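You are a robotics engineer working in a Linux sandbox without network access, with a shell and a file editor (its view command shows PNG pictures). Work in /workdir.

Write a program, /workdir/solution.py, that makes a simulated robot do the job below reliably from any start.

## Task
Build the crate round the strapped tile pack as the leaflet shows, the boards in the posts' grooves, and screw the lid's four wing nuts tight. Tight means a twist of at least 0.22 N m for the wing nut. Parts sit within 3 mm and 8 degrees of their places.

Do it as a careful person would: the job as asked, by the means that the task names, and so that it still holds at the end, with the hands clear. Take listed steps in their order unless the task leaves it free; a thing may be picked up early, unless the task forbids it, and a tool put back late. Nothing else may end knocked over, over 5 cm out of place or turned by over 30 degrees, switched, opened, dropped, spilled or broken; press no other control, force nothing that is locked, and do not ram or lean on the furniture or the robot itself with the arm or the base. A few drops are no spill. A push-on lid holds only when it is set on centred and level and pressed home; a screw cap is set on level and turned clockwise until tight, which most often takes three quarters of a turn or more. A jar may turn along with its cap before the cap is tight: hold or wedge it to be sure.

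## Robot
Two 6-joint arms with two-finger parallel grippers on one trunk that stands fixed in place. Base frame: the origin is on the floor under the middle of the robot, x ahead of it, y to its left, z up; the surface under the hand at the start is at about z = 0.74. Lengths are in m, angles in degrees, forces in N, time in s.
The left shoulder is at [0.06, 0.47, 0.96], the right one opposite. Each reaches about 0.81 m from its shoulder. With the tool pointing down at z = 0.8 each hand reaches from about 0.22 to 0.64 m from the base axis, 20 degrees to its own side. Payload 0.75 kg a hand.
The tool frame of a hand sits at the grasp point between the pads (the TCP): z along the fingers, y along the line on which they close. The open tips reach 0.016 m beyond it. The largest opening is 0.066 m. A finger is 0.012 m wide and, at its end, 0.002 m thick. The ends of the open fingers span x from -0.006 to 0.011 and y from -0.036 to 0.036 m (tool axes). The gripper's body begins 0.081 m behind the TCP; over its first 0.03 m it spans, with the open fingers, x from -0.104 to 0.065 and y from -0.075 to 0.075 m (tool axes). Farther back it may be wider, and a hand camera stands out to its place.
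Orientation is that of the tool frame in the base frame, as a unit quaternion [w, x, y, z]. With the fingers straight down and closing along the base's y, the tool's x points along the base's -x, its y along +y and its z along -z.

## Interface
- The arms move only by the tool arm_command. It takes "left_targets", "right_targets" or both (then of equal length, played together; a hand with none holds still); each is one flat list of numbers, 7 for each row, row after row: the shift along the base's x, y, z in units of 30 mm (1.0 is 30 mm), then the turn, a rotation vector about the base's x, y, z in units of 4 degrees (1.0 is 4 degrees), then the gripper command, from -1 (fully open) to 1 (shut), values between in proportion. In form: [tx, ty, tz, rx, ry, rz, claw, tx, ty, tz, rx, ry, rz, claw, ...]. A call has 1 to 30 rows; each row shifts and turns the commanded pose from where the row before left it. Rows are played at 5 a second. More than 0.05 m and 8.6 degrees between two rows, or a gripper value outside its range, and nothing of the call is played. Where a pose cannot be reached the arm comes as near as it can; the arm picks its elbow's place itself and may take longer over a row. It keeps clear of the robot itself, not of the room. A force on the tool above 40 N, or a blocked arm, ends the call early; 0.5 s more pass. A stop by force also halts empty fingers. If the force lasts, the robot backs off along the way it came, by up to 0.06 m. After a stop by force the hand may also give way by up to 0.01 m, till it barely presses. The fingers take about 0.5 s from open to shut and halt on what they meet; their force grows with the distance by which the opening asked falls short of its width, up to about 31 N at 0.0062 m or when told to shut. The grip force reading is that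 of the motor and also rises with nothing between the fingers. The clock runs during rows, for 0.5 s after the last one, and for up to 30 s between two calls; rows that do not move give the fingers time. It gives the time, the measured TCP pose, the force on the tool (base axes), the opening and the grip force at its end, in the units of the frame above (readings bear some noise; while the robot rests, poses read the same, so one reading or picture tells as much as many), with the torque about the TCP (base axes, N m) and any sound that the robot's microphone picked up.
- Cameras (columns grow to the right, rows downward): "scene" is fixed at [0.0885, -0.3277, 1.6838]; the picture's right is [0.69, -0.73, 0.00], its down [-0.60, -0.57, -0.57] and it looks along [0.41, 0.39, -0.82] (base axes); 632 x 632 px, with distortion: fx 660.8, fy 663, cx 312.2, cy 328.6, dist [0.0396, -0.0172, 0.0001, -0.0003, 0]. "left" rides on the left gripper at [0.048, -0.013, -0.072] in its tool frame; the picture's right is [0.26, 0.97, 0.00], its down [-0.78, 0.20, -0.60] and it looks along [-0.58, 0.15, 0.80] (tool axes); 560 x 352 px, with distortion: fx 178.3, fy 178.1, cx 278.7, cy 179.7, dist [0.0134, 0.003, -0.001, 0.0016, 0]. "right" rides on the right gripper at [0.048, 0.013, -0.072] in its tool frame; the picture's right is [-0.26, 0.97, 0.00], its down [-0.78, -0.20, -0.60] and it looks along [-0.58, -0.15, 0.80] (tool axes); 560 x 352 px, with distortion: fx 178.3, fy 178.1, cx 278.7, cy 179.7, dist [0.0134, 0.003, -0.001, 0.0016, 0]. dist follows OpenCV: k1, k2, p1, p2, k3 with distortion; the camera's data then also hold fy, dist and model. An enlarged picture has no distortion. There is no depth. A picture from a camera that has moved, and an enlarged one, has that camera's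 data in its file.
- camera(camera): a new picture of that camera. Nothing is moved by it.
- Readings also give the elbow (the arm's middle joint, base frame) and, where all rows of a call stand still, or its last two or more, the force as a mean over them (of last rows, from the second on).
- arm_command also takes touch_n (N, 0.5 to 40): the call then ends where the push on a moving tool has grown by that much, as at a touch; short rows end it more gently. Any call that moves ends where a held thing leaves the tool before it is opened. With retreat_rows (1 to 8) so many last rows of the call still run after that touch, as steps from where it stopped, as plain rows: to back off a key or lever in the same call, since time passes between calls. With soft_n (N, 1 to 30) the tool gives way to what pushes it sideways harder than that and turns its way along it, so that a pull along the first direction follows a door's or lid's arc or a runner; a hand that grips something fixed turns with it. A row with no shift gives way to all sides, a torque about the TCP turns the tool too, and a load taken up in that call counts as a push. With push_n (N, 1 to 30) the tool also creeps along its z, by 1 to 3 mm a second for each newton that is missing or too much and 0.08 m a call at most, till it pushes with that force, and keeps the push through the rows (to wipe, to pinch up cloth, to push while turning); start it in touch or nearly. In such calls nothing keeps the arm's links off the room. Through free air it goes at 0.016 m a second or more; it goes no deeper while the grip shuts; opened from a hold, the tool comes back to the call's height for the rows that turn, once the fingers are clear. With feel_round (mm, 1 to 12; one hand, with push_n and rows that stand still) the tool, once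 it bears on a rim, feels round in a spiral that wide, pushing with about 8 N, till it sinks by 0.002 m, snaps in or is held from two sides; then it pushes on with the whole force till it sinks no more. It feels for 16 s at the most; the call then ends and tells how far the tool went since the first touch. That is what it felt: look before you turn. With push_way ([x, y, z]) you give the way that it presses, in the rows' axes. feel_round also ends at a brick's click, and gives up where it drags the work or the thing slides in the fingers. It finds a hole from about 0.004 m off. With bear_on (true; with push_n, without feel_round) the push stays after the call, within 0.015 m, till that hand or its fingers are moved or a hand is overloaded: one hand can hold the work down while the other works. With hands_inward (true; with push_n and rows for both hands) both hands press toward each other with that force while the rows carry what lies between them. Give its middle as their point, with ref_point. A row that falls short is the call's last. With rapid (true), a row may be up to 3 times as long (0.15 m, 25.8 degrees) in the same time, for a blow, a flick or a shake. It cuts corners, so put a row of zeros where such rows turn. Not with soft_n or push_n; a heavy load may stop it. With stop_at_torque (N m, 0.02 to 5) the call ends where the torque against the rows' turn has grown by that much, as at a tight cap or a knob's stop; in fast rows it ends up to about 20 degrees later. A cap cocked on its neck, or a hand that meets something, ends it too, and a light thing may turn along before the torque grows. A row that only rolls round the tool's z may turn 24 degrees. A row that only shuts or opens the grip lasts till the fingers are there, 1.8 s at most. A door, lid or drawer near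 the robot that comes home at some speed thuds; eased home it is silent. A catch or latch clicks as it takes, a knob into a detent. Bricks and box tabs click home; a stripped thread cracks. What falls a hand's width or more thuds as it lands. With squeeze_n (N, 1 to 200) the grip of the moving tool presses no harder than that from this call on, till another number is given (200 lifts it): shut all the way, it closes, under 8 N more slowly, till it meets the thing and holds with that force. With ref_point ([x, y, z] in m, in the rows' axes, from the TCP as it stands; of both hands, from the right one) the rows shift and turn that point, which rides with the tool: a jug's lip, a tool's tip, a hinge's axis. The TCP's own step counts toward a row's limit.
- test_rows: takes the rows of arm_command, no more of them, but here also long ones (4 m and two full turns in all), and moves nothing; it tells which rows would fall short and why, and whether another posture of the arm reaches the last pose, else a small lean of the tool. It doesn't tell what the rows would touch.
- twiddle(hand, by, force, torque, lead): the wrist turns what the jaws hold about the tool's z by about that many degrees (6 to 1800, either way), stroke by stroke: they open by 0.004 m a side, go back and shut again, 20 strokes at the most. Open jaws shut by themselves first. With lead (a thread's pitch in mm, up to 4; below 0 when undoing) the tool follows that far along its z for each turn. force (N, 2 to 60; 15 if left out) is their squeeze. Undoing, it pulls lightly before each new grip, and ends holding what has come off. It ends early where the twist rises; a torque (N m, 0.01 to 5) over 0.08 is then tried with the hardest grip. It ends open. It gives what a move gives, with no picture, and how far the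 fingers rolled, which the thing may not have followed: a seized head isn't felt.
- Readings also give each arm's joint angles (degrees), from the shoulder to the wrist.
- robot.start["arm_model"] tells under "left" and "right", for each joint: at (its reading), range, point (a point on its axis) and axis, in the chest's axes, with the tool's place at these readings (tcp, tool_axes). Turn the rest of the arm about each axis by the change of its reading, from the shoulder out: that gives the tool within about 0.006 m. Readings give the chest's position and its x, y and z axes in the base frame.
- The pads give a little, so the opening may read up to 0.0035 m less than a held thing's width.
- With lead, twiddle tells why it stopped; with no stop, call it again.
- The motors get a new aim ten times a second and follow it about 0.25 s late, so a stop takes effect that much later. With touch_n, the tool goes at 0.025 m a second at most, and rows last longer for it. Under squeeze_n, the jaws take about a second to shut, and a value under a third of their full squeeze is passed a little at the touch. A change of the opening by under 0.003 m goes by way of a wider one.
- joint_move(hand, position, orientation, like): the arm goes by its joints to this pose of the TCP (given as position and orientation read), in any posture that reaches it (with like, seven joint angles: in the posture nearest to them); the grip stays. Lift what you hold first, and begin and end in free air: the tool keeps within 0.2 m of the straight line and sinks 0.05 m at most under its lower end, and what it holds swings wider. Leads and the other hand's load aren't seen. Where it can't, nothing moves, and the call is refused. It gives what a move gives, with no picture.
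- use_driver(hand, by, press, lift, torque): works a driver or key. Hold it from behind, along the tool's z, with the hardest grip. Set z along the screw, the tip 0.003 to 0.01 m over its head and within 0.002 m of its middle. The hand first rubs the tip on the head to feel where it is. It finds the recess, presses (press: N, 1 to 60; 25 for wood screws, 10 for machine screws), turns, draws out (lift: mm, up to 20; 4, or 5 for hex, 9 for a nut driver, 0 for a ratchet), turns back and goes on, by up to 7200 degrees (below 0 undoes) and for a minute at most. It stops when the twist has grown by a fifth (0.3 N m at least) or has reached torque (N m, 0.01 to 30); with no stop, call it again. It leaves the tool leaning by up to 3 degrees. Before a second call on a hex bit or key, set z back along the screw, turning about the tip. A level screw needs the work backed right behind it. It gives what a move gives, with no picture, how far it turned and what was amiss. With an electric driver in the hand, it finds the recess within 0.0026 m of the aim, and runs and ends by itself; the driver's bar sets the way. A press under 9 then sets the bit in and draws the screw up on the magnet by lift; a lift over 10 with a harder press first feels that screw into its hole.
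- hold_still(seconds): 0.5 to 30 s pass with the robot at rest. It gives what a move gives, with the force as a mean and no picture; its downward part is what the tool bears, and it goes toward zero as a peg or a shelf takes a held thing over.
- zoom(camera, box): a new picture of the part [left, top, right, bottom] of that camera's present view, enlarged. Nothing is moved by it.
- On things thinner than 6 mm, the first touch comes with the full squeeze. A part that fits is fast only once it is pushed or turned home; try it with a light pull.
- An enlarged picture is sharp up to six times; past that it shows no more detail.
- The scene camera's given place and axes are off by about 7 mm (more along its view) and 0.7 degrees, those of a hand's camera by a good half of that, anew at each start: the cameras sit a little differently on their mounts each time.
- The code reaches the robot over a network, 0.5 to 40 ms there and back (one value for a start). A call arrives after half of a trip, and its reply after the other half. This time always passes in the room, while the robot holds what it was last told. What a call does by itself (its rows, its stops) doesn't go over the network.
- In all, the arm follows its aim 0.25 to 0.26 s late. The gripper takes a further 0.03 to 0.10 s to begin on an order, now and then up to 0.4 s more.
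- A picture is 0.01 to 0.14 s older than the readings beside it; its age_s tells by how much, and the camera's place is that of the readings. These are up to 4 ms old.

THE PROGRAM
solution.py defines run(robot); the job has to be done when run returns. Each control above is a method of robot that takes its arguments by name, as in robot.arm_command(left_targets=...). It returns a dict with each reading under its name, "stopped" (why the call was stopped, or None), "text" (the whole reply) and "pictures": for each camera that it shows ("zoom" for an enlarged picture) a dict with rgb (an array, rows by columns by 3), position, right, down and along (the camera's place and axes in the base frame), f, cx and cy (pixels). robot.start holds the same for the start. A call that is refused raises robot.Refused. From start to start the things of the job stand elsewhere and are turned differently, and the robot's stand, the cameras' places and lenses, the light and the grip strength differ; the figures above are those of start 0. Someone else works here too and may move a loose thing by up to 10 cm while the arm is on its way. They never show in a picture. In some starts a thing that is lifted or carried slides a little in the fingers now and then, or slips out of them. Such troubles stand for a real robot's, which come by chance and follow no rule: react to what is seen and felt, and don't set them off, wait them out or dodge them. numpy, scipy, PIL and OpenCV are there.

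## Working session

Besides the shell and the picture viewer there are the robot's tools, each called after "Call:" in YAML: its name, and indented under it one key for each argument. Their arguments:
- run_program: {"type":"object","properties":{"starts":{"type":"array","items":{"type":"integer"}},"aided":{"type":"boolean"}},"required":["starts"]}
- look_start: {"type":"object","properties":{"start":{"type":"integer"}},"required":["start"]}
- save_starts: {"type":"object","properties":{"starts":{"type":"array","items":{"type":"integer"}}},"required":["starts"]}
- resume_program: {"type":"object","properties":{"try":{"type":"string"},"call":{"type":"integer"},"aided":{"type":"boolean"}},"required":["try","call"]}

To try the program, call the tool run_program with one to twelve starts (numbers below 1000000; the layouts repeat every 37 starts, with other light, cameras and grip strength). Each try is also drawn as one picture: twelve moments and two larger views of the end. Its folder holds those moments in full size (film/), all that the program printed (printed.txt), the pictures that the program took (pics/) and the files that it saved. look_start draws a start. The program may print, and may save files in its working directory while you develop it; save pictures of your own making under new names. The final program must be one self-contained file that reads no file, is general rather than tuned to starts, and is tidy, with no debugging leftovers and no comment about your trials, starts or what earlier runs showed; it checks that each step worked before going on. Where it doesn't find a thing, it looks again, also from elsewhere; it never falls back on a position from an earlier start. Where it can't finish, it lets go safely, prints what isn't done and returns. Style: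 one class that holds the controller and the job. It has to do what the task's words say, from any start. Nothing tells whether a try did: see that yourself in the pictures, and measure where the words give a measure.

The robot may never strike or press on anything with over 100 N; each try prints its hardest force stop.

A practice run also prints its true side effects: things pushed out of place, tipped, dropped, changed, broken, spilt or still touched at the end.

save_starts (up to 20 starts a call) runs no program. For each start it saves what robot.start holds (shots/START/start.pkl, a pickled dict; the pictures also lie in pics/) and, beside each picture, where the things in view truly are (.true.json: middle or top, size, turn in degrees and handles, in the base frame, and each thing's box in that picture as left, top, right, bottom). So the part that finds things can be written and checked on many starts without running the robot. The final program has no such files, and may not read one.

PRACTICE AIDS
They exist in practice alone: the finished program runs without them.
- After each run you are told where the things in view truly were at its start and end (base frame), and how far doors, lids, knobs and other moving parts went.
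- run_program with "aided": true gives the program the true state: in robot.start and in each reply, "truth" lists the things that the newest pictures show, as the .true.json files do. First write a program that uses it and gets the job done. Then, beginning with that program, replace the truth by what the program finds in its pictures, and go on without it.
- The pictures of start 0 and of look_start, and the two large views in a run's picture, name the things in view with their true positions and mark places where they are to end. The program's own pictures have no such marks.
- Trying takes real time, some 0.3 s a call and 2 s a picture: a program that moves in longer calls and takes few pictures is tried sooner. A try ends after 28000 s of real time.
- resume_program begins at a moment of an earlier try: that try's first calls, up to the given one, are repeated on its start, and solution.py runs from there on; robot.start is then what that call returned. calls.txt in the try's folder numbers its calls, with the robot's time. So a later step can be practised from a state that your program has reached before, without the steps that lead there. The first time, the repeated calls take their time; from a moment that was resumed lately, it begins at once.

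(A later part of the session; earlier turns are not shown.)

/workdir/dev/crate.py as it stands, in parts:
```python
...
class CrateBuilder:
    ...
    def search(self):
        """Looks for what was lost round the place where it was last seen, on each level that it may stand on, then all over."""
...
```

View /workdir/runs/050_start147/film.png

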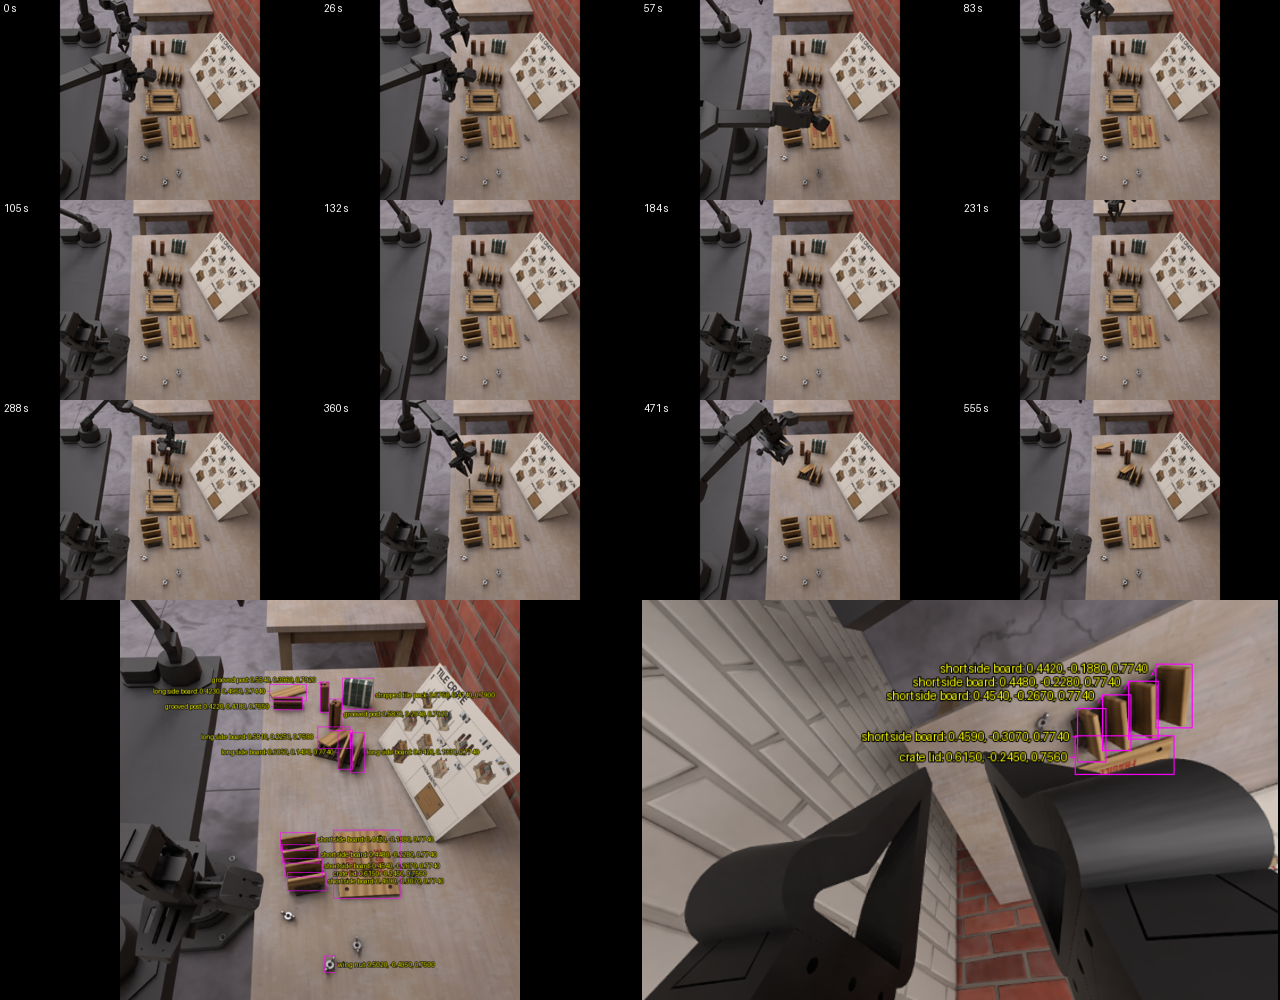

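```bash
cd /workdir/runs/050_start124; grep -v " over " log.txt | awk '!/stock/ || ($(NF-2)+0>0.28 && substr($(NF-2),6)+0>0.15)' | cut -c1-190 | head -60; cd ../050_start131; echo; grep -v " over \|stock" log.txt | awk '$1>=440 && $1<=545' | cut -c1-250
```

```text
25 41s left 10 err max 1.8
46 79s right 10 err max 3.2
50 82s stock post [546.9 118.4 -74.3] wide 0.71/0.58 close 0.77/0.69 n 0.36
51 82s stock long board [537.4 320.4 -88.2] wide 0.58/0.52 close 0.44/0.38 n 0.56
52 82s stock long board [456.8 318.  -88.2] wide 0.55/0.34 close 0.55/0.23 n 0.50
53 82s stock long board [497.7 319.4 -88.2] wide 0.49/0.34 close 0.58/0.40 n 0.50
57 86s stock post [337.8 328.6  60.4] wide 0.75/0.59 close 0.73/0.59 n 0.38
58 86s stock long board [417.5 316.6 -88.2] wide 0.52/0.38 close 0.41/0.29 n 0.60
66 90s stock short board [ 286.3 -110.3    4.1] wide 0.55/0.40 close 0.43/0.36 n 0.46
67 90s stock nut [ 203.4 -157.1   68.4] wide 0.45/0.37 close 0.46/0.30 n 0.72
73 94s stock lid [ 485.  -164.5   84.9] wide 0.71/0.59 close 0.69/0.59 n 0.66
74 94s stock nut [497.9 -28.    9.2] wide 0.43/0.36 close 0.39/0.36 n 0.94
81 101s stock post [604.6 520.1 -10.5] wide 0.82/0.76 close 0.84/0.79 n 0.38
86 104s stock pack [473.8 458.5  26.8] wide 0.72/0.46 close 0.74/0.54 n 0.37
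89 107s stock post [271.3 513.4 171.2] wide 0.63/0.58 close 0.64/0.56 n 0.56
98 116s stock nut [ 605.8 -217.1  -69.3] wide 0.44/0.37 close 0.46/0.43 n 0.95
101 119s stock short board [ 289.6 -151.8    4.4] wide 0.55/0.43 close 0.46/0.36 n 0.63
102 119s stock short board [ 294.9 -229.3    4.3] wide 0.54/0.30 close 0.43/0.32 n 0.39
103 119s stock short board [ 292.3 -191.2    4.2] wide 0.52/0.38 close 0.45/0.41 n 0.50
104 119s stock nut [ 274.2 -342.4   77.7] wide 0.54/0.39 close 0.48/0.38 n 0.88
107 126s front 0.184
107 126s STATION [330.6  63.4  -2.2] [300.6  13.4  -2.2] cost 2.3 [] [((0.075, 0.055), '0.0'), ((-0.075, -0.055), '0.0')] front 0.184
107 126s RELAY short board right tilt 0 [ 286.3 -110.3] [ 459. -400.] cost 1.3
110 136s refit short board [-0.8 -0.9  0.5][ 0.3 -0.2  0.1] 0.52/0.20/187
113 139s refit short board [ 0.2  0.2 -0.3][ 0.3  0.  -0. ] 0.52/0.23/189
114 141s grasp [0.1 0.2 0.2]
115 142s shut 6.8
117 144s grip right [-0.3  0.   0.5][ 0. -0. -0.] 0.53/0.00/111
121 156s grip right [-0.1  0.1  0.2][-0.   0.1 -0. ] 0.41/0.00/111
128 165s refit short board [-0.   0.2  0.1][ 0.4  0.3 -0.3] 0.41/0.23/216
128 165s TROUBLE there is no way to bring the next part into reach ['bring_base', 'relay']
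128 165s STATION [330.6  63.4  -2.2] [300.6  13.4  -2.2] cost 2.3 [] [((0.075, 0.055), '0.0'), ((-0.075, -0.055), '0.0')] front 0.184
128 165s TROUBLE there is no way to bring the next part into reach ['bring_base', 'relay']
128 165s STATION [330.6  63.4  -2.2] [300.6  13.4  -2.2] cost 2.3 [] [((0.075, 0.055), '0.0'), ((-0.075, -0.055), '0.0')] front 0.184
128 165s TROUBLE there is no way to bring the next part into reach ['bring_base', 'relay']
128 165s STATION [330.6  63.4  -2.2] [300.6  13.4  -2.2] cost 2.3 [] [((0.075, 0.055), '0.0'), ((-0.075, -0.055), '0.0')] front 0.184
128 165s TROUBLE there is no way to bring the next part into reach ['bring_base', 'relay']
128 165s STATION [330.6  63.4  -2.2] [300.6  13.4  -2.2] cost 2.3 [] [((0.075, 0.055), '0.0'), ((-0.075, -0.055), '0.0')] front 0.184
128 165s TROUBLE there is no way to bring the next part into reach ['bring_base', 'relay']
131 186s seated 0 cpu 41

440 575s refit long board [-0.3 -1.3  0.3][ 0.3 -0.  -0.1] 0.44/0.31/282
443 579s refit long board [ 0.  -0.1 -0.6][0.2 0.1 0. ] 0.42/0.38/267
444 581s grasp [ 0.3 -0.5  1. ]
445 582s shut 6.7
447 584s grip left [ 0.1  0.  -0.8][ 0.2  0.6 -0. ] 0.50/0.00/117
452 597s grip left [ 0.5 -0.   0.2][-0.1 -0.3  0. ] 0.44/0.00/117
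455 597s measure [ 0.2 -0.3  0.1][ 0.1 -0.1  0.1] 0.57/1674 | [-0.4 -0.1  0.6][-0.1 -0.5 -0. ] 0.50/682 | [-0.5  0.  -0.5][-0.1  0.1 -0.6] 0.60/373 | [ 0.2  0.5 -0.6][0.4 0.2 0.3] 0.55/570 cam [0. 0. 0.][0. 0. 0.]
455 597s align [[-0.1 -1.7 30. ] [-0.1 -1.3 31.1]]
462 609s grip left [-0.4 -0.1 -0.2][-0.1  0.3  0. ] 0.48/0.00/115
465 609s measure [ 0.2 -0.5 -0. ][-0.2 -0.2  0.1] 0.57/1538 | [-0.3 -0.1  0.3][-0.1 -0.1  0. ] 0.56/796 | [-0.4  0.6 -0.7][ 0.3  0.  -0.3] 0.60/336 | [ 0.2  0.3 -0.7][0.5 0.3 0.1] 0.53/531 cam [0. 0. 0.][0. 0. 0.]
465 609s align [[-0.8 -0.4  6. ] [-0.8 -0.2  5.5]]
467 612s grip left [-0.8 -0.  -0.3][-0.1  0.   0. ] 0.49/0.00/113
470 612s measure [-0.1 -0.2  0.2][-0.1 -0.1  0.1] 0.56/1527 | [ 0.9 -0.1  0.6][-0.1 -0.  -0. ] 0.55/792 | [-0.7 -0.1 -0.3][-0.1  0.1 -0.8] 0.53/335 | [ 0.3 -0.8 -0.7][0.2 0.2 0.2] 0.51/488 cam [0. 0. 0.][0. 0. 0.]
470 612s align [[-0.5 -0.5 -5.8] [-0.5 -0.7 -6.2]]
471 615s down [-0.   0.4  0.2]
472 617s down [-0.   0.  -0.5]
473 619s down [ 0.2 -0.4  0.6]
479 624s measure [-0.5 -0.7  0.3][0.1 0.1 0.1] 0.58/1801 | [-0.4  0.7 -4.9][ 0.7 -0.6  0.3] 0.47/350 | [-0.2 -0.2  0. ][-0.1  0.1 -0.4] 0.55/648 | [ 1.   0.4 -0.4][ 0.1 -0.1 -1.6] 0.56/612 cam [0. 0. 0.][0. 0. 0.]
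479 624s seated [ 0.1  0.4 -5.3][ 0.5 -0.7  0.2] 0.47
482 638s TROUBLE the long board does not sit in its place ['<lambda>', 'fill_seat', 'let_down', 'take_back']
486 648s grip left [-0.3 -0.  -0.2][-0.2  0.6 -0. ] 0.52/0.00/111
492 655s refit long board [-0.2 -0.3  0.5][ 0.  -0.2 -0.3] 0.50/0.41/294
492 655s PLAN long board left tilt 0 [ 0. 55. 28.] from [451.  168.8] short 0 cost 2.2
496 665s refit long board [-0.2  0.7  0.3][ 0.3 -0.  -0.1] 0.54/0.32/313
499 669s refit long board [-0.5  0.2 -0.1][ 0.3  0.1 -0.1] 0.53/0.32/305
500 671s grasp [0.4 0.3 0. ]
501 672s shut 7.1
503 674s grip left [ 0.1 -0.  -0.7][0.2 0.9 0. ] 0.55/0.00/118
508 684s grip left [ 0.2 -0.1  0.1][-0.1 -0.5  0. ] 0.48/0.00/119
511 684s measure [0.2 0.2 0.1][ 0.  -0.1 -0. ] 0.57/1730 | [-0.  -0.1  0.3][-0.1 -0.3  0. ] 0.50/720 | [-0.5  0.2 -0.5][ 0.   0.1 -1.5] 0.61/372 | [-0.3  0.3 -0.5][0.4 0.2 0.4] 0.52/564 cam [0. 0. 0.][0. 0. 0.]
511 684s align [[ 1.9 -0.4 28.6] [ 1.9 -1.  30.6]]
517 694s grip left [-0.2 -0.1  0. ][-0.1  0.4  0. ] 0.50/0.00/118
520 694s measure [ 0.4  0.5 -0.3][ 0.2 -0.1 -0. ] 0.49/1567 | [ 1.3  0.  -0.9][-0.2 -0.5  0.1] 0.53/876 | [-0.8  0.4 -0.8][ 0.1  0.2 -1.3] 0.54/358 | [-0.5  0.  -0.6][0.2 0.2 0.3] 0.48/490 cam [0. 0. 0.][0. 0. 0.]
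520 694s align [[ 0.5 -0.1  3.3] [ 0.5 -0.   3.5]]
522 697s grip left [-0.8 -0.1  0.6][-0.1  0.1  0. ] 0.53/0.00/119
525 697s measure [-0.2 -0.4 -0.1][-0.1 -0.1  0.1] 0.55/1570 | [-0.5 -0.  -0. ][-0.1  0.1  0. ] 0.55/836 | [-0.4  0.1 -0.4][ 0.3 -0.  -1.2] 0.54/323 | [ 0.  -0.6 -0.9][0.4 0.2 0.5] 0.47/481 cam [0. 0. 0.][0. 0. 0.]
525 697s align [[-0.9  0.6 -4.7] [-0.9 -0.1 -4.5]]
526 700s down [-0.6 -0.9  1. ]
527 702s down [-0.7  0.3 -0.2]
528 704s down [-0.1  0.1  0.7]
534 709s measure [-0.2 -0.5  0.4][0.2 0.  0. ] 0.58/1823 | [-0.5  0.8 -5.8][ 0.6 -0.7  0.5] 0.39/358 | [-0.5 -0.2 -0.1][-0.1  0.2 -0.6] 0.57/644 | [ 0.5  0.1 -0.3][ 0.1  0.  -1.2] 0.56/549 cam [0. 0. 0.][0. 0. 0.]
534 709s seated [-0.2  0.4 -6.3][ 0.4 -0.7  0.3] 0.39
537 723s TROUBLE the long board does not sit in its place ['<lambda>', 'fill_seat', 'let_down', 'take_back']
541 732s grip left [ 0.8 -0.2  0.9][-0.1  0.7 -0. ] 0.57/0.00/118
```

```bash
cd /workdir/src; cat b_shapes.py c_vision.py
```

```text
# ---------------------------------------------------------------- shapes of the parts (given in mm)

def rectangle(x0, x1, y0, y1):
    return [(x0, y0), (x1, y0), (x1, y1), (x0, y1)]


def prism(corners, z0, z1):
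    """Edges of an upright prism."""
    sides = list(zip(corners, corners[1:] + corners[:1]))
    return [(*a, z, *b, z) for a, b in sides for z in (z0, z1)] + [(*a, z0, *a, z1) for a in corners]


def circle(x, y, z, radius, count=16):
    """A level circle as short tangents."""
    angles = np.arange(count) * 2 * np.pi / count
    return [(x + radius * c + 0.1 * s, y + radius * s - 0.1 * c, z, x + radius * c - 0.1 * s, y + radius * s + 0.1 * c, z)
            for c, s in zip(np.cos(angles), np.sin(angles))]


def solid(x0, x1, y0, y1, z0, z1):
    return min(x0, x1), min(y0, y1), min(z0, z1), max(x0, x1), max(y0, y1), max(z0, z1)


def box_corners(low, high):
    return np.array(list(itertools.product(*zip(low, high))))


def measured(points, tangents, solids, rods):
    low, high = solids[:, :3].min(0), solids[:, 3:].max(0)
    return Record(points=points, tangents=tangents, solids=solids, rods=rods, low=low, high=high,
                  centre=(low + high) / 2, radius=np.linalg.norm(high - low) / 2, corners=box_corners(low, high))


def make_shape(edges, solids, spacing, rods=()):
    """Points along the edges with their directions, the solid boxes, and upright cylinders (x, y, z0, z1, r)."""
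    edges = np.array(edges, float) * MM
    span = edges[:, 3:] - edges[:, :3]
    length = np.linalg.norm(span, axis=1)
    counts = np.maximum(1, np.round(length / (spacing * MM))).astype(int)
    index = np.repeat(np.arange(len(edges)), counts)
    share = np.concatenate([(np.arange(n) + 0.5) / n for n in counts])
    return measured(edges[index, :3] + span[index] * share[:, None], (span / length[:, None])[index],
                    np.array(solids, float) * MM, np.array(rods, float).reshape(-1, 5) * MM)


def joined(things):
    """One shape from things that stand square to each other; the first one gives the rods."""
    boxes = [apply(thing.T, thing.shape.solids.reshape(-1, 2, 3)) for thing in things]
    return measured(np.vstack([apply(thing.T, thing.shape.points) for thing in things]),
                    np.vstack([thing.shape.tangents @ thing.T[:3, :3].T for thing in things]),
                    np.vstack([np.c_[box.min(1), box.max(1)] for box in boxes]), things[0].shape.rods)


def base_shape():
    edges = (prism(rectangle(-100, 100, -80, 80), 16.5, 27.9) + prism(rectangle(-58.5, 58.5, -21, 21), 28, 43.8)
             + prism(rectangle(-50.7, 50.7, -13.1, 13.1), 28, 43.8))
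    solids, rods = [solid(-100, 100, -80, 80, 16.5, 27.9)], []
    for a in (-1, 1):
        edges += prism(rectangle(a * 59.6, a * 92.3, -79.8, 79.8), 0, 16.5)
        solids += [solid(a * 59.6, a * 92.3, -79.8, 79.8, 0, 16.5), solid(-58.5, 58.5, a * 13.1, a * 21, 27, 43.8),
                   solid(a * 50.7, a * 58.5, -21, 21, 27, 43.8)]
        for b in (-1, 1):
            x, y = 75 * a, 55 * b
            bracket = [(-8, 15.7), (15.7, 15.7), (15.7, -8), (18.4, -8), (18.4, 18.4), (-8, 18.4)]
            edges += prism([(x + a * u, y + b * v) for u, v in bracket], 28, 35.5) + circle(x, y, 151, 3, 8)
            solids += [solid(x - 2.6, x + 2.6, y - 2.6, y + 2.6, 28, 150.9),
                       solid(x - 8 * a, x + 18.4 * a, y + 15.7 * b, y + 18.4 * b, 27, 35.5),
                       solid(x + 15.7 * a, x + 18.4 * a, y - 8 * b, y + 18.4 * b, 27, 35.5)]
            rods.append((x, y, 28, 149, 3.7))
    return make_shape(edges, solids, 3, rods)


def rod_end_shape(x, y):
    """The end of one of the base's rods, which stands out above the lid."""
    return make_shape(circle(x, y, 151, 3, 24), [solid(x - 2.6, x + 2.6, y - 2.6, y + 2.6, 140, 150.9)], 1, [(x, y, 140, 149.5, 3.7)])


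def post_shape():
    """The grooves are in the +x and +y faces."""
    corners = [(-15, -15), (15, -15), (15, -4.6), (8, -4.6), (8, 4.6), (15, 4.6),
               (15, 15), (4.6, 15), (4.6, 8), (-4.6, 8), (-4.6, 15), (-15, 15)]
    edges = prism(corners, 0, 104) + circle(0, 0, 104, 4.5) + circle(0, 0, 0, 4.5)
    return make_shape(edges, [solid(-15, 8, -15, 8, 0, 104), solid(-15, 15, -15, -4.6, 0, 104),
                              solid(-15, -4.6, -15, 15, 0, 104), solid(4.6, 15, 4.6, 15, 0, 104)], 2.5)


def notches_shape():
    """The edges on a post's top that tell its four sides apart."""
    ends = [(15, -4.6, 8, -4.6), (8, -4.6, 8, 4.6), (8, 4.6, 15, 4.6), (-15, -4.6, -15, 4.6)]
    edges = [edge for x0, y0, x1, y1 in ends for edge in ((x0, y0, 104, x1, y1, 104), (y0, x0, 104, y1, x1, 104))]
    return make_shape(edges, [solid(-15, 15, -15, 15, 102, 104)], 1)


def board_shape(length, chamfer=1.2):
    low, high = np.array([-length / 2, -4, 0]), np.array([length / 2, 4, 52])
    edges, solids = [], []
    for inset in chamfer * (1 - np.eye(3)):
        corners = box_corners(low + inset, high - inset)
        edges += [(*a, *b) for a, b in itertools.combinations(corners, 2) if (a != b).sum() == 1 and inset[a != b] > 0]
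        solids.append((*corners[0], *corners[-1]))
    return make_shape(edges, solids, 2.5)


def rack_shape():
    """The stretch of a rack that holds one board."""
    solids = [solid(-30, 30, -20, 20, 0, 8), solid(-30, 30, -10.6, -4.6, 0, 22), solid(-30, 30, 4.6, 10.6, 0, 22)]
    return make_shape(prism(rectangle(-30, 30, -20, 20), 0, 8), solids, 4)


def pack_shape():
    edges = prism(rectangle(-49.3, 49.3, -11.7, 11.7), 0, 99.7)
    for x in (-30, -22, 22, 30):
        edges += [(x, -12, 100, x, 12, 100), (x, -12, 0, x, -12, 100), (x, 12, 0, x, 12, 100)]
    return make_shape(edges, [solid(-49.3, 49.3, -11.7, 11.7, 0, 99.7)], 3)


def lid_shape():
    edges = prism(rectangle(-94.8, 94.8, -74.8, 74.8), 0.2, 7.9) + prism(rectangle(-34.5, 34.5, -10.8, 10.8), 8, 31.7)
    for x, y in itertools.product((-75, 75), (-55, 55)):
        edges += circle(x, y, 8, 4.9)
    return make_shape(edges, [solid(-94.8, 94.8, -74.8, 74.8, 0.2, 7.9), solid(-34.5, 34.5, -10.8, 10.8, 7, 31.7)], 3)


def nut_shape():
    """The wings stand out along x."""
    edges, solids = circle(0, 0, 8.5, 4.25, 20) + circle(0, 0, 8.5, 8.9, 28), [solid(-6.3, 6.3, -6.3, 6.3, 0, 8.4)]
    wing = [(6.3, 8.5), (12.5, 19.7), (17, 19.7), (19, 16), (19, 10)]
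    for a in (-1, 1):
        edges += [(a * x0, y, z0, a * x1, y, z1) for (x0, z0), (x1, z1) in zip(wing, wing[1:]) for y in (-2.1, 2.1)]
        edges += [(a * 19, -2.1, 16, a * 19, 2.1, 16)]
        solids += [solid(a * 6.4, a * 12.5, -2.1, 2.1, 3, 9.5), solid(a * 12.5, a * 17, -2.1, 2.1, 7, 19.7),
                   solid(a * 10, a * 19, -2.1, 2.1, 9, 15), solid(-3, 3, 0, a * 8.3, 0, 8.4)]
    return make_shape(edges, solids, 1.2)


def leaflet_shape():
    def on_face(y, up):
        return up * 0.52, y, up * 0.854

    edges = [(*on_face(-y, up), *on_face(y, up)) for y, up in ((211, 1), (203, 96), (203, 184), (203, 271), (211, 301))]
    edges += [(*on_face(y, 0), *on_face(y, 301)) for y in (-211, 211)]
    return make_shape(edges, [solid(up * 0.52 + 2, 313 - up * 0.52, -210, 210, 0, up * 0.854) for up in range(10, 299, 16)], 8)


def plate_shape():
    """The robot's own plate and the feet of the arms on it, with the room that the robot keeps round them, in the base frame."""
    feet = [(60, y, 836, 960, 105) for y in (-470, 470)]
    return make_shape([(180, -600, 835, 180, 600, 835)], [solid(0, 181, -600, 600, 760, 836)], 100, feet)


@functools.lru_cache(maxsize=None)
def gripper_shape(opening):
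    """The gripper in the tool's axes, with the fingers that many mm apart."""
    profile = [(16, -3, 8, 2), (8, -6, 9, 6), (0, -9, 10, 10), (-10, -14, 12.5, 15), (-20, -19, 15, 20),
               (-30, -24, 18, 25), (-42, -31, 27, 28), (-56, -31, 27, 28), (-73, -25, 19, 28)]
    levels = np.r_[np.arange(16, -32, -4), -37, -44, -56, -73]
    x0, x1, thick = (np.interp(-levels, [-row[0] for row in profile], [row[k] for row in profile]) for k in (1, 2, 3))
    solids = [solid(x0[k], x1[k], side * opening / 2, side * (opening / 2 + thick[k]), levels[k], levels[k - 1])
              for k in range(1, len(levels)) for side in (-1, 1)]
    edges = [edge for box in solids for edge in prism(rectangle(box[0], box[3], box[1], box[4]), box[2], box[5])[1:8:2]]
    body = [solid(-26, 18, -75, 75, -100, -73), solid(15, 66, -25, 25, -95, -73), solid(-43, 20, -32, 32, -230, -100),
            solid(-116, -40, -28, 28, -140, -97)]
    for x0, y0, z0, x1, y1, z1 in body:
        edges += prism(rectangle(x0, x1, y0, y1), z0, z1) + [(x, y0, z1, x, y1, z1) for x in np.arange(x0 + 11, x1, 11)]
    return make_shape(edges, solids + body, 7)


# ---------------------------------------------------------------- fitting shapes to pictures

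def make_view(picture, camera, screens=(), doubt=None):
    """An undistorted picture with its gradients, the camera's pose and its doubt, and the things that hide parts of it."""
    lab = cv2.cvtColor(picture["rgb"].astype(np.float32) / 255, cv2.COLOR_RGB2Lab)
    gx, gy = gradients(lab)
    return Record(rgb=picture["rgb"], lab=lab, gx=gx, gy=gy, camera=camera, doubt=doubt, screens=list(screens),
                  focal=picture["f"], middle=np.array([picture["cx"], picture["cy"]]), size=np.array(lab.shape[1::-1]))


def gradients(lab):
    smooth = cv2.GaussianBlur(lab, (0, 0), 0.6)
    return cv2.Sobel(smooth, -1, 1, 0, scale=1 / 8), cv2.Sobel(smooth, -1, 0, 1, scale=1 / 8)


def pixels(view, points):
    """Pixels of points that are given in the camera's axes."""
    return view.middle + view.focal * points[..., :2] / np.maximum(points[..., 2:], 1e-3)


def blocked(points, eye, solids, shrink):
    """Which sight lines from the eye to the points pass through one of the boxes."""
    ray = points - eye
    ray[np.abs(ray) < 1e-9] = 1e-9
    t0 = (solids[None, :, :3] + shrink - eye) / ray[:, None]
    t1 = (solids[None, :, 3:] - shrink - eye) / ray[:, None]
    near, far = np.minimum(t0, t1).max(2), np.maximum(t0, t1).min(2)
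    return ((near < far) & (near < 1) & (near > 0)).any(1)


def outline(shape, eye):
    """Edge points and directions of a shape, with the flanks of its cylinders as seen from the eye."""
    points, tangents = [shape.points], [shape.tangents]
    for x, y, z0, z1, radius in shape.rods:
        way = eye[:2] - [x, y]
        flank = np.arccos(min(radius / np.hypot(*way), 1))
        heights = np.arange(z1 - MM, z0, -2.5 * MM)
        for a in np.arctan2(way[1], way[0]) + np.array([-flank, flank]):
            points.append(np.c_[np.tile([x + radius * np.cos(a), y + radius * np.sin(a)], (len(heights), 1)), heights])
            tangents.append(np.tile(UP, (len(heights), 1)))
    return np.vstack(points), np.vstack(tangents)


def seen_edges(view, shape, T, others=()):
    """The edge points of a shape at T that the view shows: their places, pixels and normals in the picture."""
    M = inverse(view.camera) @ T
    eye = inverse(M)[:3, 3]
    points, tangents = outline(shape, eye)
    local = apply(M, points)
    uv = pixels(view, local)
    along = pixels(view, local + tangents @ M[:3, :3].T * 1e-4) - uv
    length = np.linalg.norm(along, axis=1) + 1e-12
    keep = (local[:, 2] > 0.01) & (uv > 2).all(1) & (uv < view.size - 3).all(1)
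    keep &= length * local[:, 2] > 0.15e-4 * view.focal
    keep[keep] = ~blocked(points[keep], eye, shape.solids, 0.15 * MM)
    for other in itertools.chain(view.screens, others):
        N = inverse(other.T) @ T
        start, end = apply(N, eye), apply(N, shape.centre)
        share = np.clip((other.shape.centre - start) @ (end - start) / ((end - start) @ (end - start)), 0, 1)
        if np.linalg.norm(start + share * (end - start) - other.shape.centre) < other.shape.radius + shape.radius:
            keep[keep] = ~blocked(apply(N, points[keep]), start, other.shape.solids, 0.0)
    normals = np.c_[-along[:, 1], along[:, 0]] / length[:, None]
    return Record(points=points[keep], local=local[keep], uv=uv[keep], normals=normals[keep], R=M[:3, :3])


def edge_peaks(view, seen, reach):
    """Offsets and strengths of the picture's edges along the normals of the seen points."""
    steps = np.arange(-reach - 1, reach + 2)
    grid = (seen.uv[:, None] + seen.normals[:, None] * steps[None, :, None]).astype(np.float32)
    gx, gy = (cv2.remap(g, grid, None, cv2.INTER_LINEAR) for g in (view.gx, view.gy))
    nx, ny = seen.normals[:, 0, None, None], seen.normals[:, 1, None, None]
    across, along = np.linalg.norm(gx * nx + gy * ny, axis=2), np.linalg.norm(gy * nx - gx * ny, axis=2)
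    before, here, after = across[:, :-2], across[:, 1:-1], across[:, 2:]
    peak = (here >= before) & (here > after)
    offsets = steps[1:-1] + np.where(peak, 0.5 * (before - after) / np.minimum(before - 2 * here + after, -1e-6), 0)
    strength = np.maximum(here - 1.5 * along[:, 1:-1], 0) * peak
    return offsets, strength ** 2 / (strength ** 2 + 4)


def edge_matches(view, thing, others, reach):
    """The edges within reach of a thing's outline, and how the outline moves with the thing and with the camera."""
    seen = seen_edges(view, thing.shape, thing.T, others)
    if not len(seen.points):
        return None
    n, local = seen.normals, seen.local
    slope = np.c_[n, -(n * local[:, :2]).sum(1) / local[:, 2]] * view.focal / local[:, 2:]
    own, scale = slope @ seen.R, view.focal / np.median(local[:, 2])
    width = int(np.clip(np.ceil(reach * scale), 2, 40))
    offset, strength = edge_peaks(view, seen, width)
    levers, facing = seen.points - thing.shape.centre, own[:, :2] ** 2 / (own ** 2).sum(1, keepdims=True)
    return Record(by_thing=np.c_[own, np.cross(levers, own)], offset=offset, strength=strength,
                  sides=np.c_[facing * (levers[:, :2] > 0), facing * (levers[:, :2] < 0)],
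                  by_camera=-np.c_[slope, np.cross(local, slope)], width=width, blur=max(0.8, 0.25 * MM * scale))


def fit_things(views, things, reaches=(4, 2, 1, 0.6), others=()):
    """Moves things, and the cameras that are in doubt, until the things' edges lie on those of the views.

    A thing's spread is how far it may lie from where it was: three shifts and three turns about its middle, in its own
    axes. Each fit has the pose, the count of its edge points in view, the share of them that were found (score), that
    share on its weakest side, and the information matrix.
    """
    fits = [Record(shape=thing.shape, T=thing.T) for thing in things]
    views = [Record(**vars(view)) for view in views]
    doubt = next((view.doubt for view in views if view.doubt is not None), np.ones(6))
    stiffness = 1 / np.concatenate([thing.spread for thing in things] + [doubt]) ** 2
    moved = np.zeros(len(stiffness))
    for reach in reaches:
        matches = []
        for view, (k, fit) in itertools.product(views, enumerate(fits)):
            match = edge_matches(view, fit, [*others, *fits[:k], *fits[k + 1:]], reach * MM)
            if match:
                match.thing, match.J = k, np.zeros((len(match.offset), len(moved)))
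                match.J[:, 6 * k:6 * k + 6] = match.by_thing
                match.J[:, -6:] = match.by_camera * (view.doubt is not None)
                matches.append(match)
        x = np.zeros(len(moved))
        for narrowing in np.geomspace(0.6, 0.15, 6):
            information, pull = np.diag(stiffness), -stiffness * moved
            for m in matches:
                sigma = max(0.5, m.width * narrowing)
                weight = m.strength * np.exp(-(m.offset - (m.J @ x)[:, None]) ** 2 / (2 * sigma ** 2))
                total = weight.sum(1)
                trust = total / (total + 0.3) / (4 * sigma ** 2)
                information += m.J.T @ (m.J * trust[:, None])
                pull += m.J.T @ (trust * (weight * m.offset).sum(1) / (total + 1e-9))
            x = np.linalg.solve(information, pull)
        moved += x
        for fit, step in zip(fits, x.reshape(-1, 6)):
            fit.T = fit.T @ pose(fit.shape.centre) @ small_pose(step) @ pose(-fit.shape.centre)
        for view in views:
            view.camera = view.camera @ small_pose(x[-6:] * (view.doubt is not None))
    for k, fit in enumerate(fits):
        own = [m for m in matches if m.thing == k]
        found = np.concatenate([[], *((m.strength * np.exp(-(m.offset - (m.J @ x)[:, None]) ** 2 / (2 * m.blur ** 2))).max(1) for m in own)])
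        sides = np.vstack([np.zeros((0, 4)), *(m.sides for m in own)])
        fit.count, fit.score, fit.weakest = len(found), found.sum() / max(len(found), 1), (found @ sides / (sides.sum(0) + 1)).min()
        fit.information, fit.views = information[6 * k:6 * k + 6, 6 * k:6 * k + 6], views
    return fits


def fit_shape(views, shape, T, spread, reaches=(4, 2, 1, 0.6), others=()):
    return fit_things(views, [Record(shape=shape, T=T, spread=spread)], reaches, others)[0]


def best_fit(views, shape, starts, spread, reaches, others=(), good=0.58):
    """The best of the fits from several poses; that from the first is taken if it is good or nearly the best."""
    first = fit_shape(views, shape, starts[0], spread, reaches, others)
    if first.score > good:
        return first
    rest = max((fit_shape(views, shape, T, spread, reaches, others) for T in starts[1:]), key=lambda fit: fit.score, default=first)
    return rest if rest.score > first.score + 0.06 else first


def fit_together(views, things, others):
    """Fits things to close views. The second one is tried from other poses too, as its edges can be mistaken for each other."""
    fits, part = fit_things(views, things, (4, 2, 1, 0.6, 0.4), others), things[1]
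    first, middle = fits[1], pose(part.shape.centre)
    steady = [Record(**{**vars(view), "doubt": None}) for view in first.views]
    changes = [(-7, 0), (7, 0), *itertools.product((-3.5, 0, 3.5), (-3, 0, 3))]
    starts = [part.T @ middle @ pose(UP * z * MM, turn_y(pitch * DEG)) @ inverse(middle) for z, pitch in changes]
    better = best_fit(steady, part.shape, [first.T, *starts], part.spread, (2, 0.8), [*others, fits[0], *fits[2:]], 0.5)
    starts = [better.T @ pose([x * MM, 0, 0]) for x in (0, -3.5, 3.5, -7, 7, -10.5, 10.5, -14, 14) if abs(x * MM) < part.shape.high[0] / 3]
    better = best_fit(steady, part.shape, starts, part.spread, (2, 0.8), [*others, fits[0], *fits[2:]], 0.5 if better.weakest > 0.2 else 1)
    distance, angle = apart(better.T @ middle, first.T @ middle)
    if distance < MM and angle < DEG:
        return fits
    things = [Record(shape=thing.shape, T=fit.T, spread=thing.spread) for thing, fit in zip(things, [fits[0], better, *fits[2:]])]
    return max(fits, fit_things(first.views, things, (1.5, 1, 0.6, 0.4), others), key=lambda fits: fits[1].score)


def round_about(T, distance):
    """A pose, and eight more at that distance round it on the level."""
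    return [T] + [pose(distance * turn_z(k * np.pi / 4)[0]) @ T for k in range(8)]


def spread_of(shift, height, tilt, yaw):
    """A spread from mm and degrees."""
    return np.array([shift * MM, shift * MM, height * MM, tilt * DEG, tilt * DEG, yaw * DEG])


def edge_layers(gx, gy, blur):
    """For eight directions, how much more edge there is near each pixel than round about."""
    layers, xx, xy, yy = [], (gx * gx).sum(2), (gx * gy).sum(2), (gy * gy).sum(2)
    for k in range(8):
        c, s = np.float32(np.cos(k * np.pi / 8)), np.float32(np.sin(k * np.pi / 8))
        across = np.clip(c * c * xx + 2 * c * s * xy + s * s * yy, 0, xx + yy)
        g = np.maximum(np.sqrt(across) - 1.5 * np.sqrt(xx + yy - across), 0)
        edge = cv2.GaussianBlur(cv2.dilate(g * g / (g * g + 9), np.ones((3, 3))), (0, 0), blur)
        layers.append(edge - 0.7 * cv2.blur(edge, (31, 31)))
    return np.array(layers)


def layer_of(normals):
    return np.round(np.arctan2(normals[:, 1], normals[:, 0]) / (np.pi / 8)).astype(int) % 8


def slid_poses(view, shape, T, radius, others=(), count=3):
    """The poses, turned about the camera by up to radius pixels, at which the shape lies best on the picture."""
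    seen = seen_edges(view, shape, T, others)
    if not len(seen.points):
        return []
    layers = np.pad(edge_layers(view.gx, view.gy, 2.0), ((0, 0), (radius, radius), (radius, radius)))
    votes = np.zeros((2 * radius + 1,) * 2, np.float32)
    for (u, v), k in zip(np.round(seen.uv).astype(int), layer_of(seen.normals)):
        votes += layers[k, v:v + 2 * radius + 1, u:u + 2 * radius + 1]
    rows, columns = np.nonzero(votes == cv2.dilate(votes, np.ones((9, 9))))
    start, poses = seen.uv.mean(0) - view.middle, []
    for i in np.argsort(-votes[rows, columns])[:count]:
        end = start + [columns[i] - radius, rows[i] - radius]
        turn = np.cross(unit(np.r_[start, view.focal]), unit(np.r_[end, view.focal]))
        poses.append(view.camera @ pose(R=rotation(turn)) @ inverse(view.camera) @ T)
    return poses


# ---------------------------------------------------------------- searching pictures for parts

def make_kind(shape, number, period, cell, least, colour=None, spots=(), foot=0.0, heading=0.0):
    """A kind of part: how many there are, the turn after which it looks the same, and how it is recognised.

    cell is the grain of the search in mm, least the lowest score that counts, spots are places of the given colour.
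    """
    return Record(shape=shape, number=number, period=period * DEG, cell=cell * MM, least=least, colour=colour,
                  spots=np.array(spots, float).reshape(-1, 3) * MM, foot=foot * MM, heading=heading)


KINDS = {
    "base": make_kind(base_shape(), 1, 180, 2.5, 0.45, "wood", [(0, 50, 28), (0, -50, 28)]),
    "leaflet": make_kind(leaflet_shape(), 1, 60, 5, 0.35),
    "lid": make_kind(lid_shape(), 1, 180, 2.5, 0.45, "wood", [(60, 0, 8), (-60, 0, 8)]),
    "pack": make_kind(pack_shape(), 1, 180, 1.5, 0.4, "green", [(12, 0, 100), (-12, 0, 100)]),
    "post": make_kind(post_shape(), 4, 360, 1, 0.45, "wood", [(-9, -9, 104), (10, -10, 104), (-10, 10, 104)]),
    "long board": make_kind(board_shape(132), 4, 180, 1.3, 0.33, "wood", [(x, 0, 52) for x in (-58, -20, 20, 58)], 8),
    "short board": make_kind(board_shape(92), 4, 180, 1.3, 0.33, "wood", [(x, 0, 52) for x in (-38, 0, 38)], 8),
    "nut": make_kind(nut_shape(), 4, 180, 0.9, 0.3, "grey", [(0, 0, 8.5), (0, 6, 8.5), (0, -6, 8.5)]),
}
BASE, RACK, PLATE, NOTCHES = KINDS["base"].shape, rack_shape(), plate_shape(), notches_shape()
CRATE = make_shape(prism(rectangle(-100, 100, -80, 80), 0, 170), [solid(-100, 100, -80, 80, 0, 170)], 10)


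def colour_mask(lab, colour):
    richness = np.hypot(lab[..., 1], lab[..., 2]) / (lab[..., 0] + 16)
    if colour == "wood":
        return (richness > 0.24) & (lab[..., 2] > lab[..., 1])
    return lab[..., 1] < -1 if colour == "green" else richness < 0.27


def top_edges(shape, cell):
    """The level edges that show from above, thinned out, as points and normals for each of the main heights."""
    p, boxes = shape.points[:, None], shape.solids
    under = ((p[..., :2] > boxes[:, :2] - 0.5 * MM) & (p[..., :2] < boxes[:, 3:5] + 0.5 * MM)).all(2)
    keep = (np.abs(shape.tangents[:, 2]) < 0.01) & ~(under & (boxes[:, 5] > p[..., 2] + 2 * MM)).any(1)
    points, normals = shape.points[keep], shape.tangents[keep] @ turn_z(np.pi / 2)
    levels = np.round(points[:, 2] / (2 * cell))
    heights, counts = np.unique(levels, return_counts=True)
    stride = int(np.ceil(len(points) / 90))
    return [(points[levels == z][::stride], normals[levels == z][::stride]) for z in heights[counts > 0.1 * len(points)]]


def from_above(view, image, height, low, cell, size):
    """What the picture shows of a level plane, on a grid whose columns and rows run along x and y."""
    M = inverse(view.camera)
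    K = np.array([[view.focal, 0, view.middle[0]], [0, view.focal, view.middle[1]], [0, 0, 1]])
    H = K @ np.c_[M[:3, :2] * cell, apply(M, [*low, height])]
    return cv2.warpPerspective(image, H, size, flags=cv2.INTER_LINEAR | cv2.WARP_INVERSE_MAP)


def likely_poses(view, kind, area, taken=(), count=8):
    """The places and turns on the table, within an area (low and high corner), where the view looks most like the kind."""
    shape, cell, z = kind.shape, kind.cell, TABLE + kind.foot
    rays = np.c_[(box_corners((0, 0), view.size) - view.middle) / view.focal, np.ones(4)] @ view.camera[:3, :3].T
    spots = view.camera[:2, 3] + rays[:, :2] * (view.camera[2, 3] - z) / np.maximum(-rays[:, 2:], 0.05)
    low, high = np.maximum(area[0], spots.min(0) - 0.05), np.minimum(area[1], spots.max(0) + 0.05)
    if (high - low).min() < 4 * cell:
        return []
    border = int(np.hypot(*np.maximum(shape.high, -shape.low)[:2]) / cell) + 2
    columns, rows = ((high - low) / cell).astype(int).tolist()
    grid = (low - border * cell, cell, (columns + 2 * border, rows + 2 * border))
    shrink = cell * view.focal / np.linalg.norm(view.camera[:3, 3] - [*(low + high) / 2, z])
    lab = cv2.GaussianBlur(view.lab, (0, 0), max(0.3, 0.4 * shrink))

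    def shifted(image, points):
        return [image[..., v:v + rows:2, u:u + columns:2] for u, v in np.round(points[:, :2] / cell).astype(int) + border]

    templates = []
    for points, normals in top_edges(shape, cell):
        inside = cv2.erode(from_above(view, np.ones(lab.shape[:2], np.uint8), z + points[0, 2], *grid), np.ones((7, 7)))
        gx, gy = (g * inside[..., None] for g in gradients(from_above(view, lab, z + points[0, 2], *grid)))
        templates.append((points, normals, edge_layers(gx, gy, 1.0)))
    free = np.ones(grid[2][::-1], np.uint8)
    if kind.colour:
        painted = colour_mask(from_above(view, lab, z + kind.spots[0, 2], *grid), kind.colour)
        free = cv2.dilate(painted.astype(np.uint8), np.ones((3, 3)))
    for thing in taken:
        footprint = (apply(thing.T, thing.shape.corners)[:, :2] - grid[0]) / cell
        cv2.fillConvexPoly(free, cv2.convexHull(footprint.astype(np.int32)), 0)
    yaws = kind.heading + np.linspace(-0.5, 0.5, int(kind.period * border / 2.5), endpoint=False) * kind.period
    best, best_yaw = np.zeros((2, (rows + 1) // 2, (columns + 1) // 2), np.float32)
    for yaw in yaws:
        R, votes = turn_z(yaw).T, np.zeros_like(best)
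        for points, normals, layers in templates:
            for piece, k in zip(shifted(layers, points @ R), layer_of(normals @ R)):
                votes += piece[k]
        for piece in shifted(free, kind.spots @ R):
            votes *= piece
        best_yaw[votes > best] = yaw
        best = np.maximum(best, votes)
    floor = max(0.4 * best.max(), 0.1 * sum(len(points) for points, _, _ in templates))
    v, u = np.nonzero((best == cv2.dilate(best, np.ones((7, 7)))) & (best > floor))
    return [raised(on_table(*(low + 2 * cell * np.array([u[i], v[i]])), best_yaw[v[i], u[i]]), kind.foot)
            for i in np.argsort(-best[v, u])[:count]]


def overlapping(a, b):
    """Whether the middle or an end of one thing lies over the footprint of the other."""
    for one, other in ((a, b), (b, a)):
        probes = one.shape.centre + np.outer([-0.3, 0, 0.3], [one.shape.high[0] - one.shape.low[0], 0, 0])
        p = apply(inverse(other.T) @ one.T, probes)[:, :2]
        if ((p > other.shape.low[:2] - 4 * MM) & (p < other.shape.high[:2] + 4 * MM)).all(1).any():
            return True
    return False


def find_parts(view, kind, number, area, known=(), slack=1.0):
    """Up to that many places, apart from the known things, where a part of the kind may stand; the likeliest first.

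    slack widens the heights and tilts allowed, for cameras whose poses are less sure.
    """
    spread, grain = spread_of(8, 1.5 * slack, 0.4 * slack, 8), kind.cell / MM
    fits = [fit_shape([view], kind.shape, T, spread, (3 * grain * slack, 3 * grain, 2 * grain, grain, 0.6), known)
            for T in likely_poses(view, kind, area, known, number + 3)]
    chosen, size = [], len(kind.shape.points)
    for fit in sorted(fits, key=lambda fit: -fit.score * fit.count / (fit.count + 0.1 * size)):
        if (fit.score > 0.7 * kind.least and fit.count > min(0.15 * size, 150)
                and not any(overlapping(fit, other) for other in [*known, *chosen])):
            chosen.append(fit)
    return chosen[:number]


def closest_fit(view, kind, starts, others, reaches):
    """The fit of a part that stands at about one of the poses or, if it is a post, is turned from there by quarter turns."""
    fit = best_fit([view], kind.shape, starts, spread_of(4, 1, 0.5, 4), reaches, others)
    if kind is KINDS["post"]:
        turns = [fit.T @ pose(R=turn_z(k * np.pi / 2)) for k in range(4)]
        T = max(turns, key=lambda T: fit_shape([view], NOTCHES, T, spread_of(0.2, 0.2, 0.1, 0.3), (0.6,), others).score)
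        fit = fit_shape([view], kind.shape, T, spread_of(2, 1, 0.5, 2), reaches[-2:], others)
    return fit
```

```bash
cd /workdir/runs/050_start131; ls dbg | grep -E "^04(7|8)"; grep -h "seated" ../050_start*/log.txt ../049_start*/log.txt | awk '{print $0}' | python3 -c "
import sys,re,numpy as np
z=[]
for l in sys.stdin:
    m=re.search(r'seated \[(.*?)\]\[(.*?)\] (\S+)',l)
    if m: z.append([*map(float,m[1].split()),float(m[3])])
z=np.array(z); print(len(z)); print(np.histogram(z[:,2],[-9,-5,-4,-3,-2,-1,1,2,3,4,5,9,99])); print(np.percentile(np.abs(z[:,:2]).max(1),[50,90,99,100]),np.percentile(z[:,3],[0,1,5,50]))"; cp dbg/0479_measure.jpg /workdir/dev/b.jpg
```

```text
0470_measure.jpg
0479_measure.jpg
0486_grip.jpg
389
(array([  4,   1,   0,   1,   5, 364,  10,   3,   1,   0,   0,   0]), array([-9, -5, -4, -3, -2, -1,  1,  2,  3,  4,  5,  9, 99]))
[0.5   2.12  3.112 4.   ] [0.31 0.33 0.36 0.49]
```

View /workdir/dev/b.jpg

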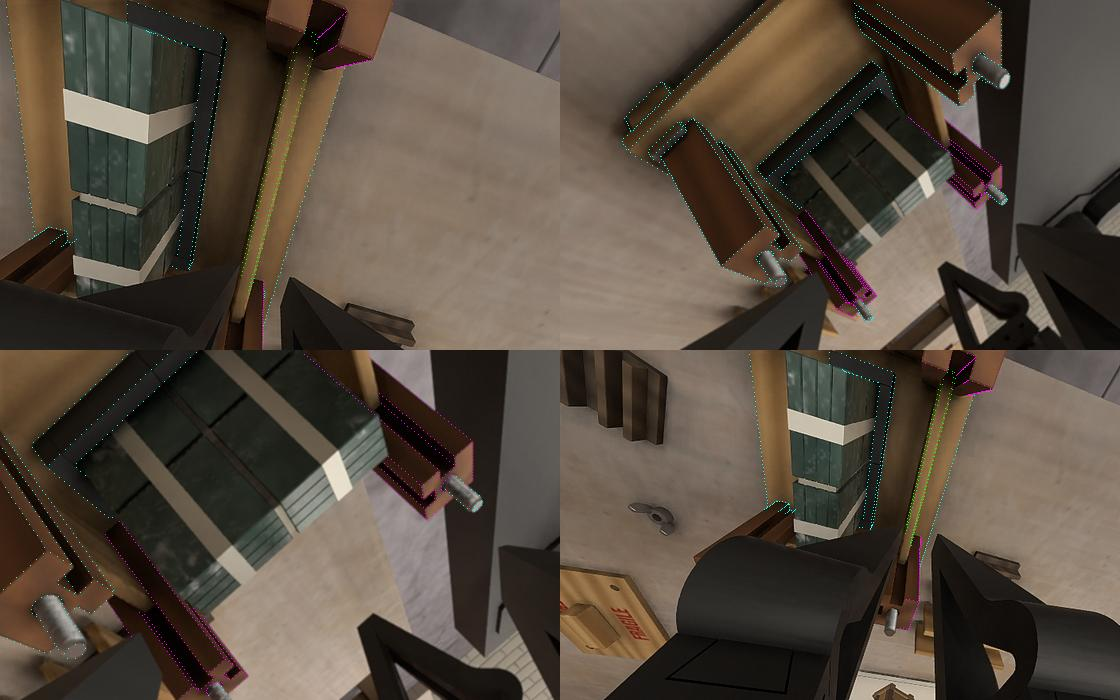

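View /workdir/runs/050_start147/dbg/0321_refit.jpg

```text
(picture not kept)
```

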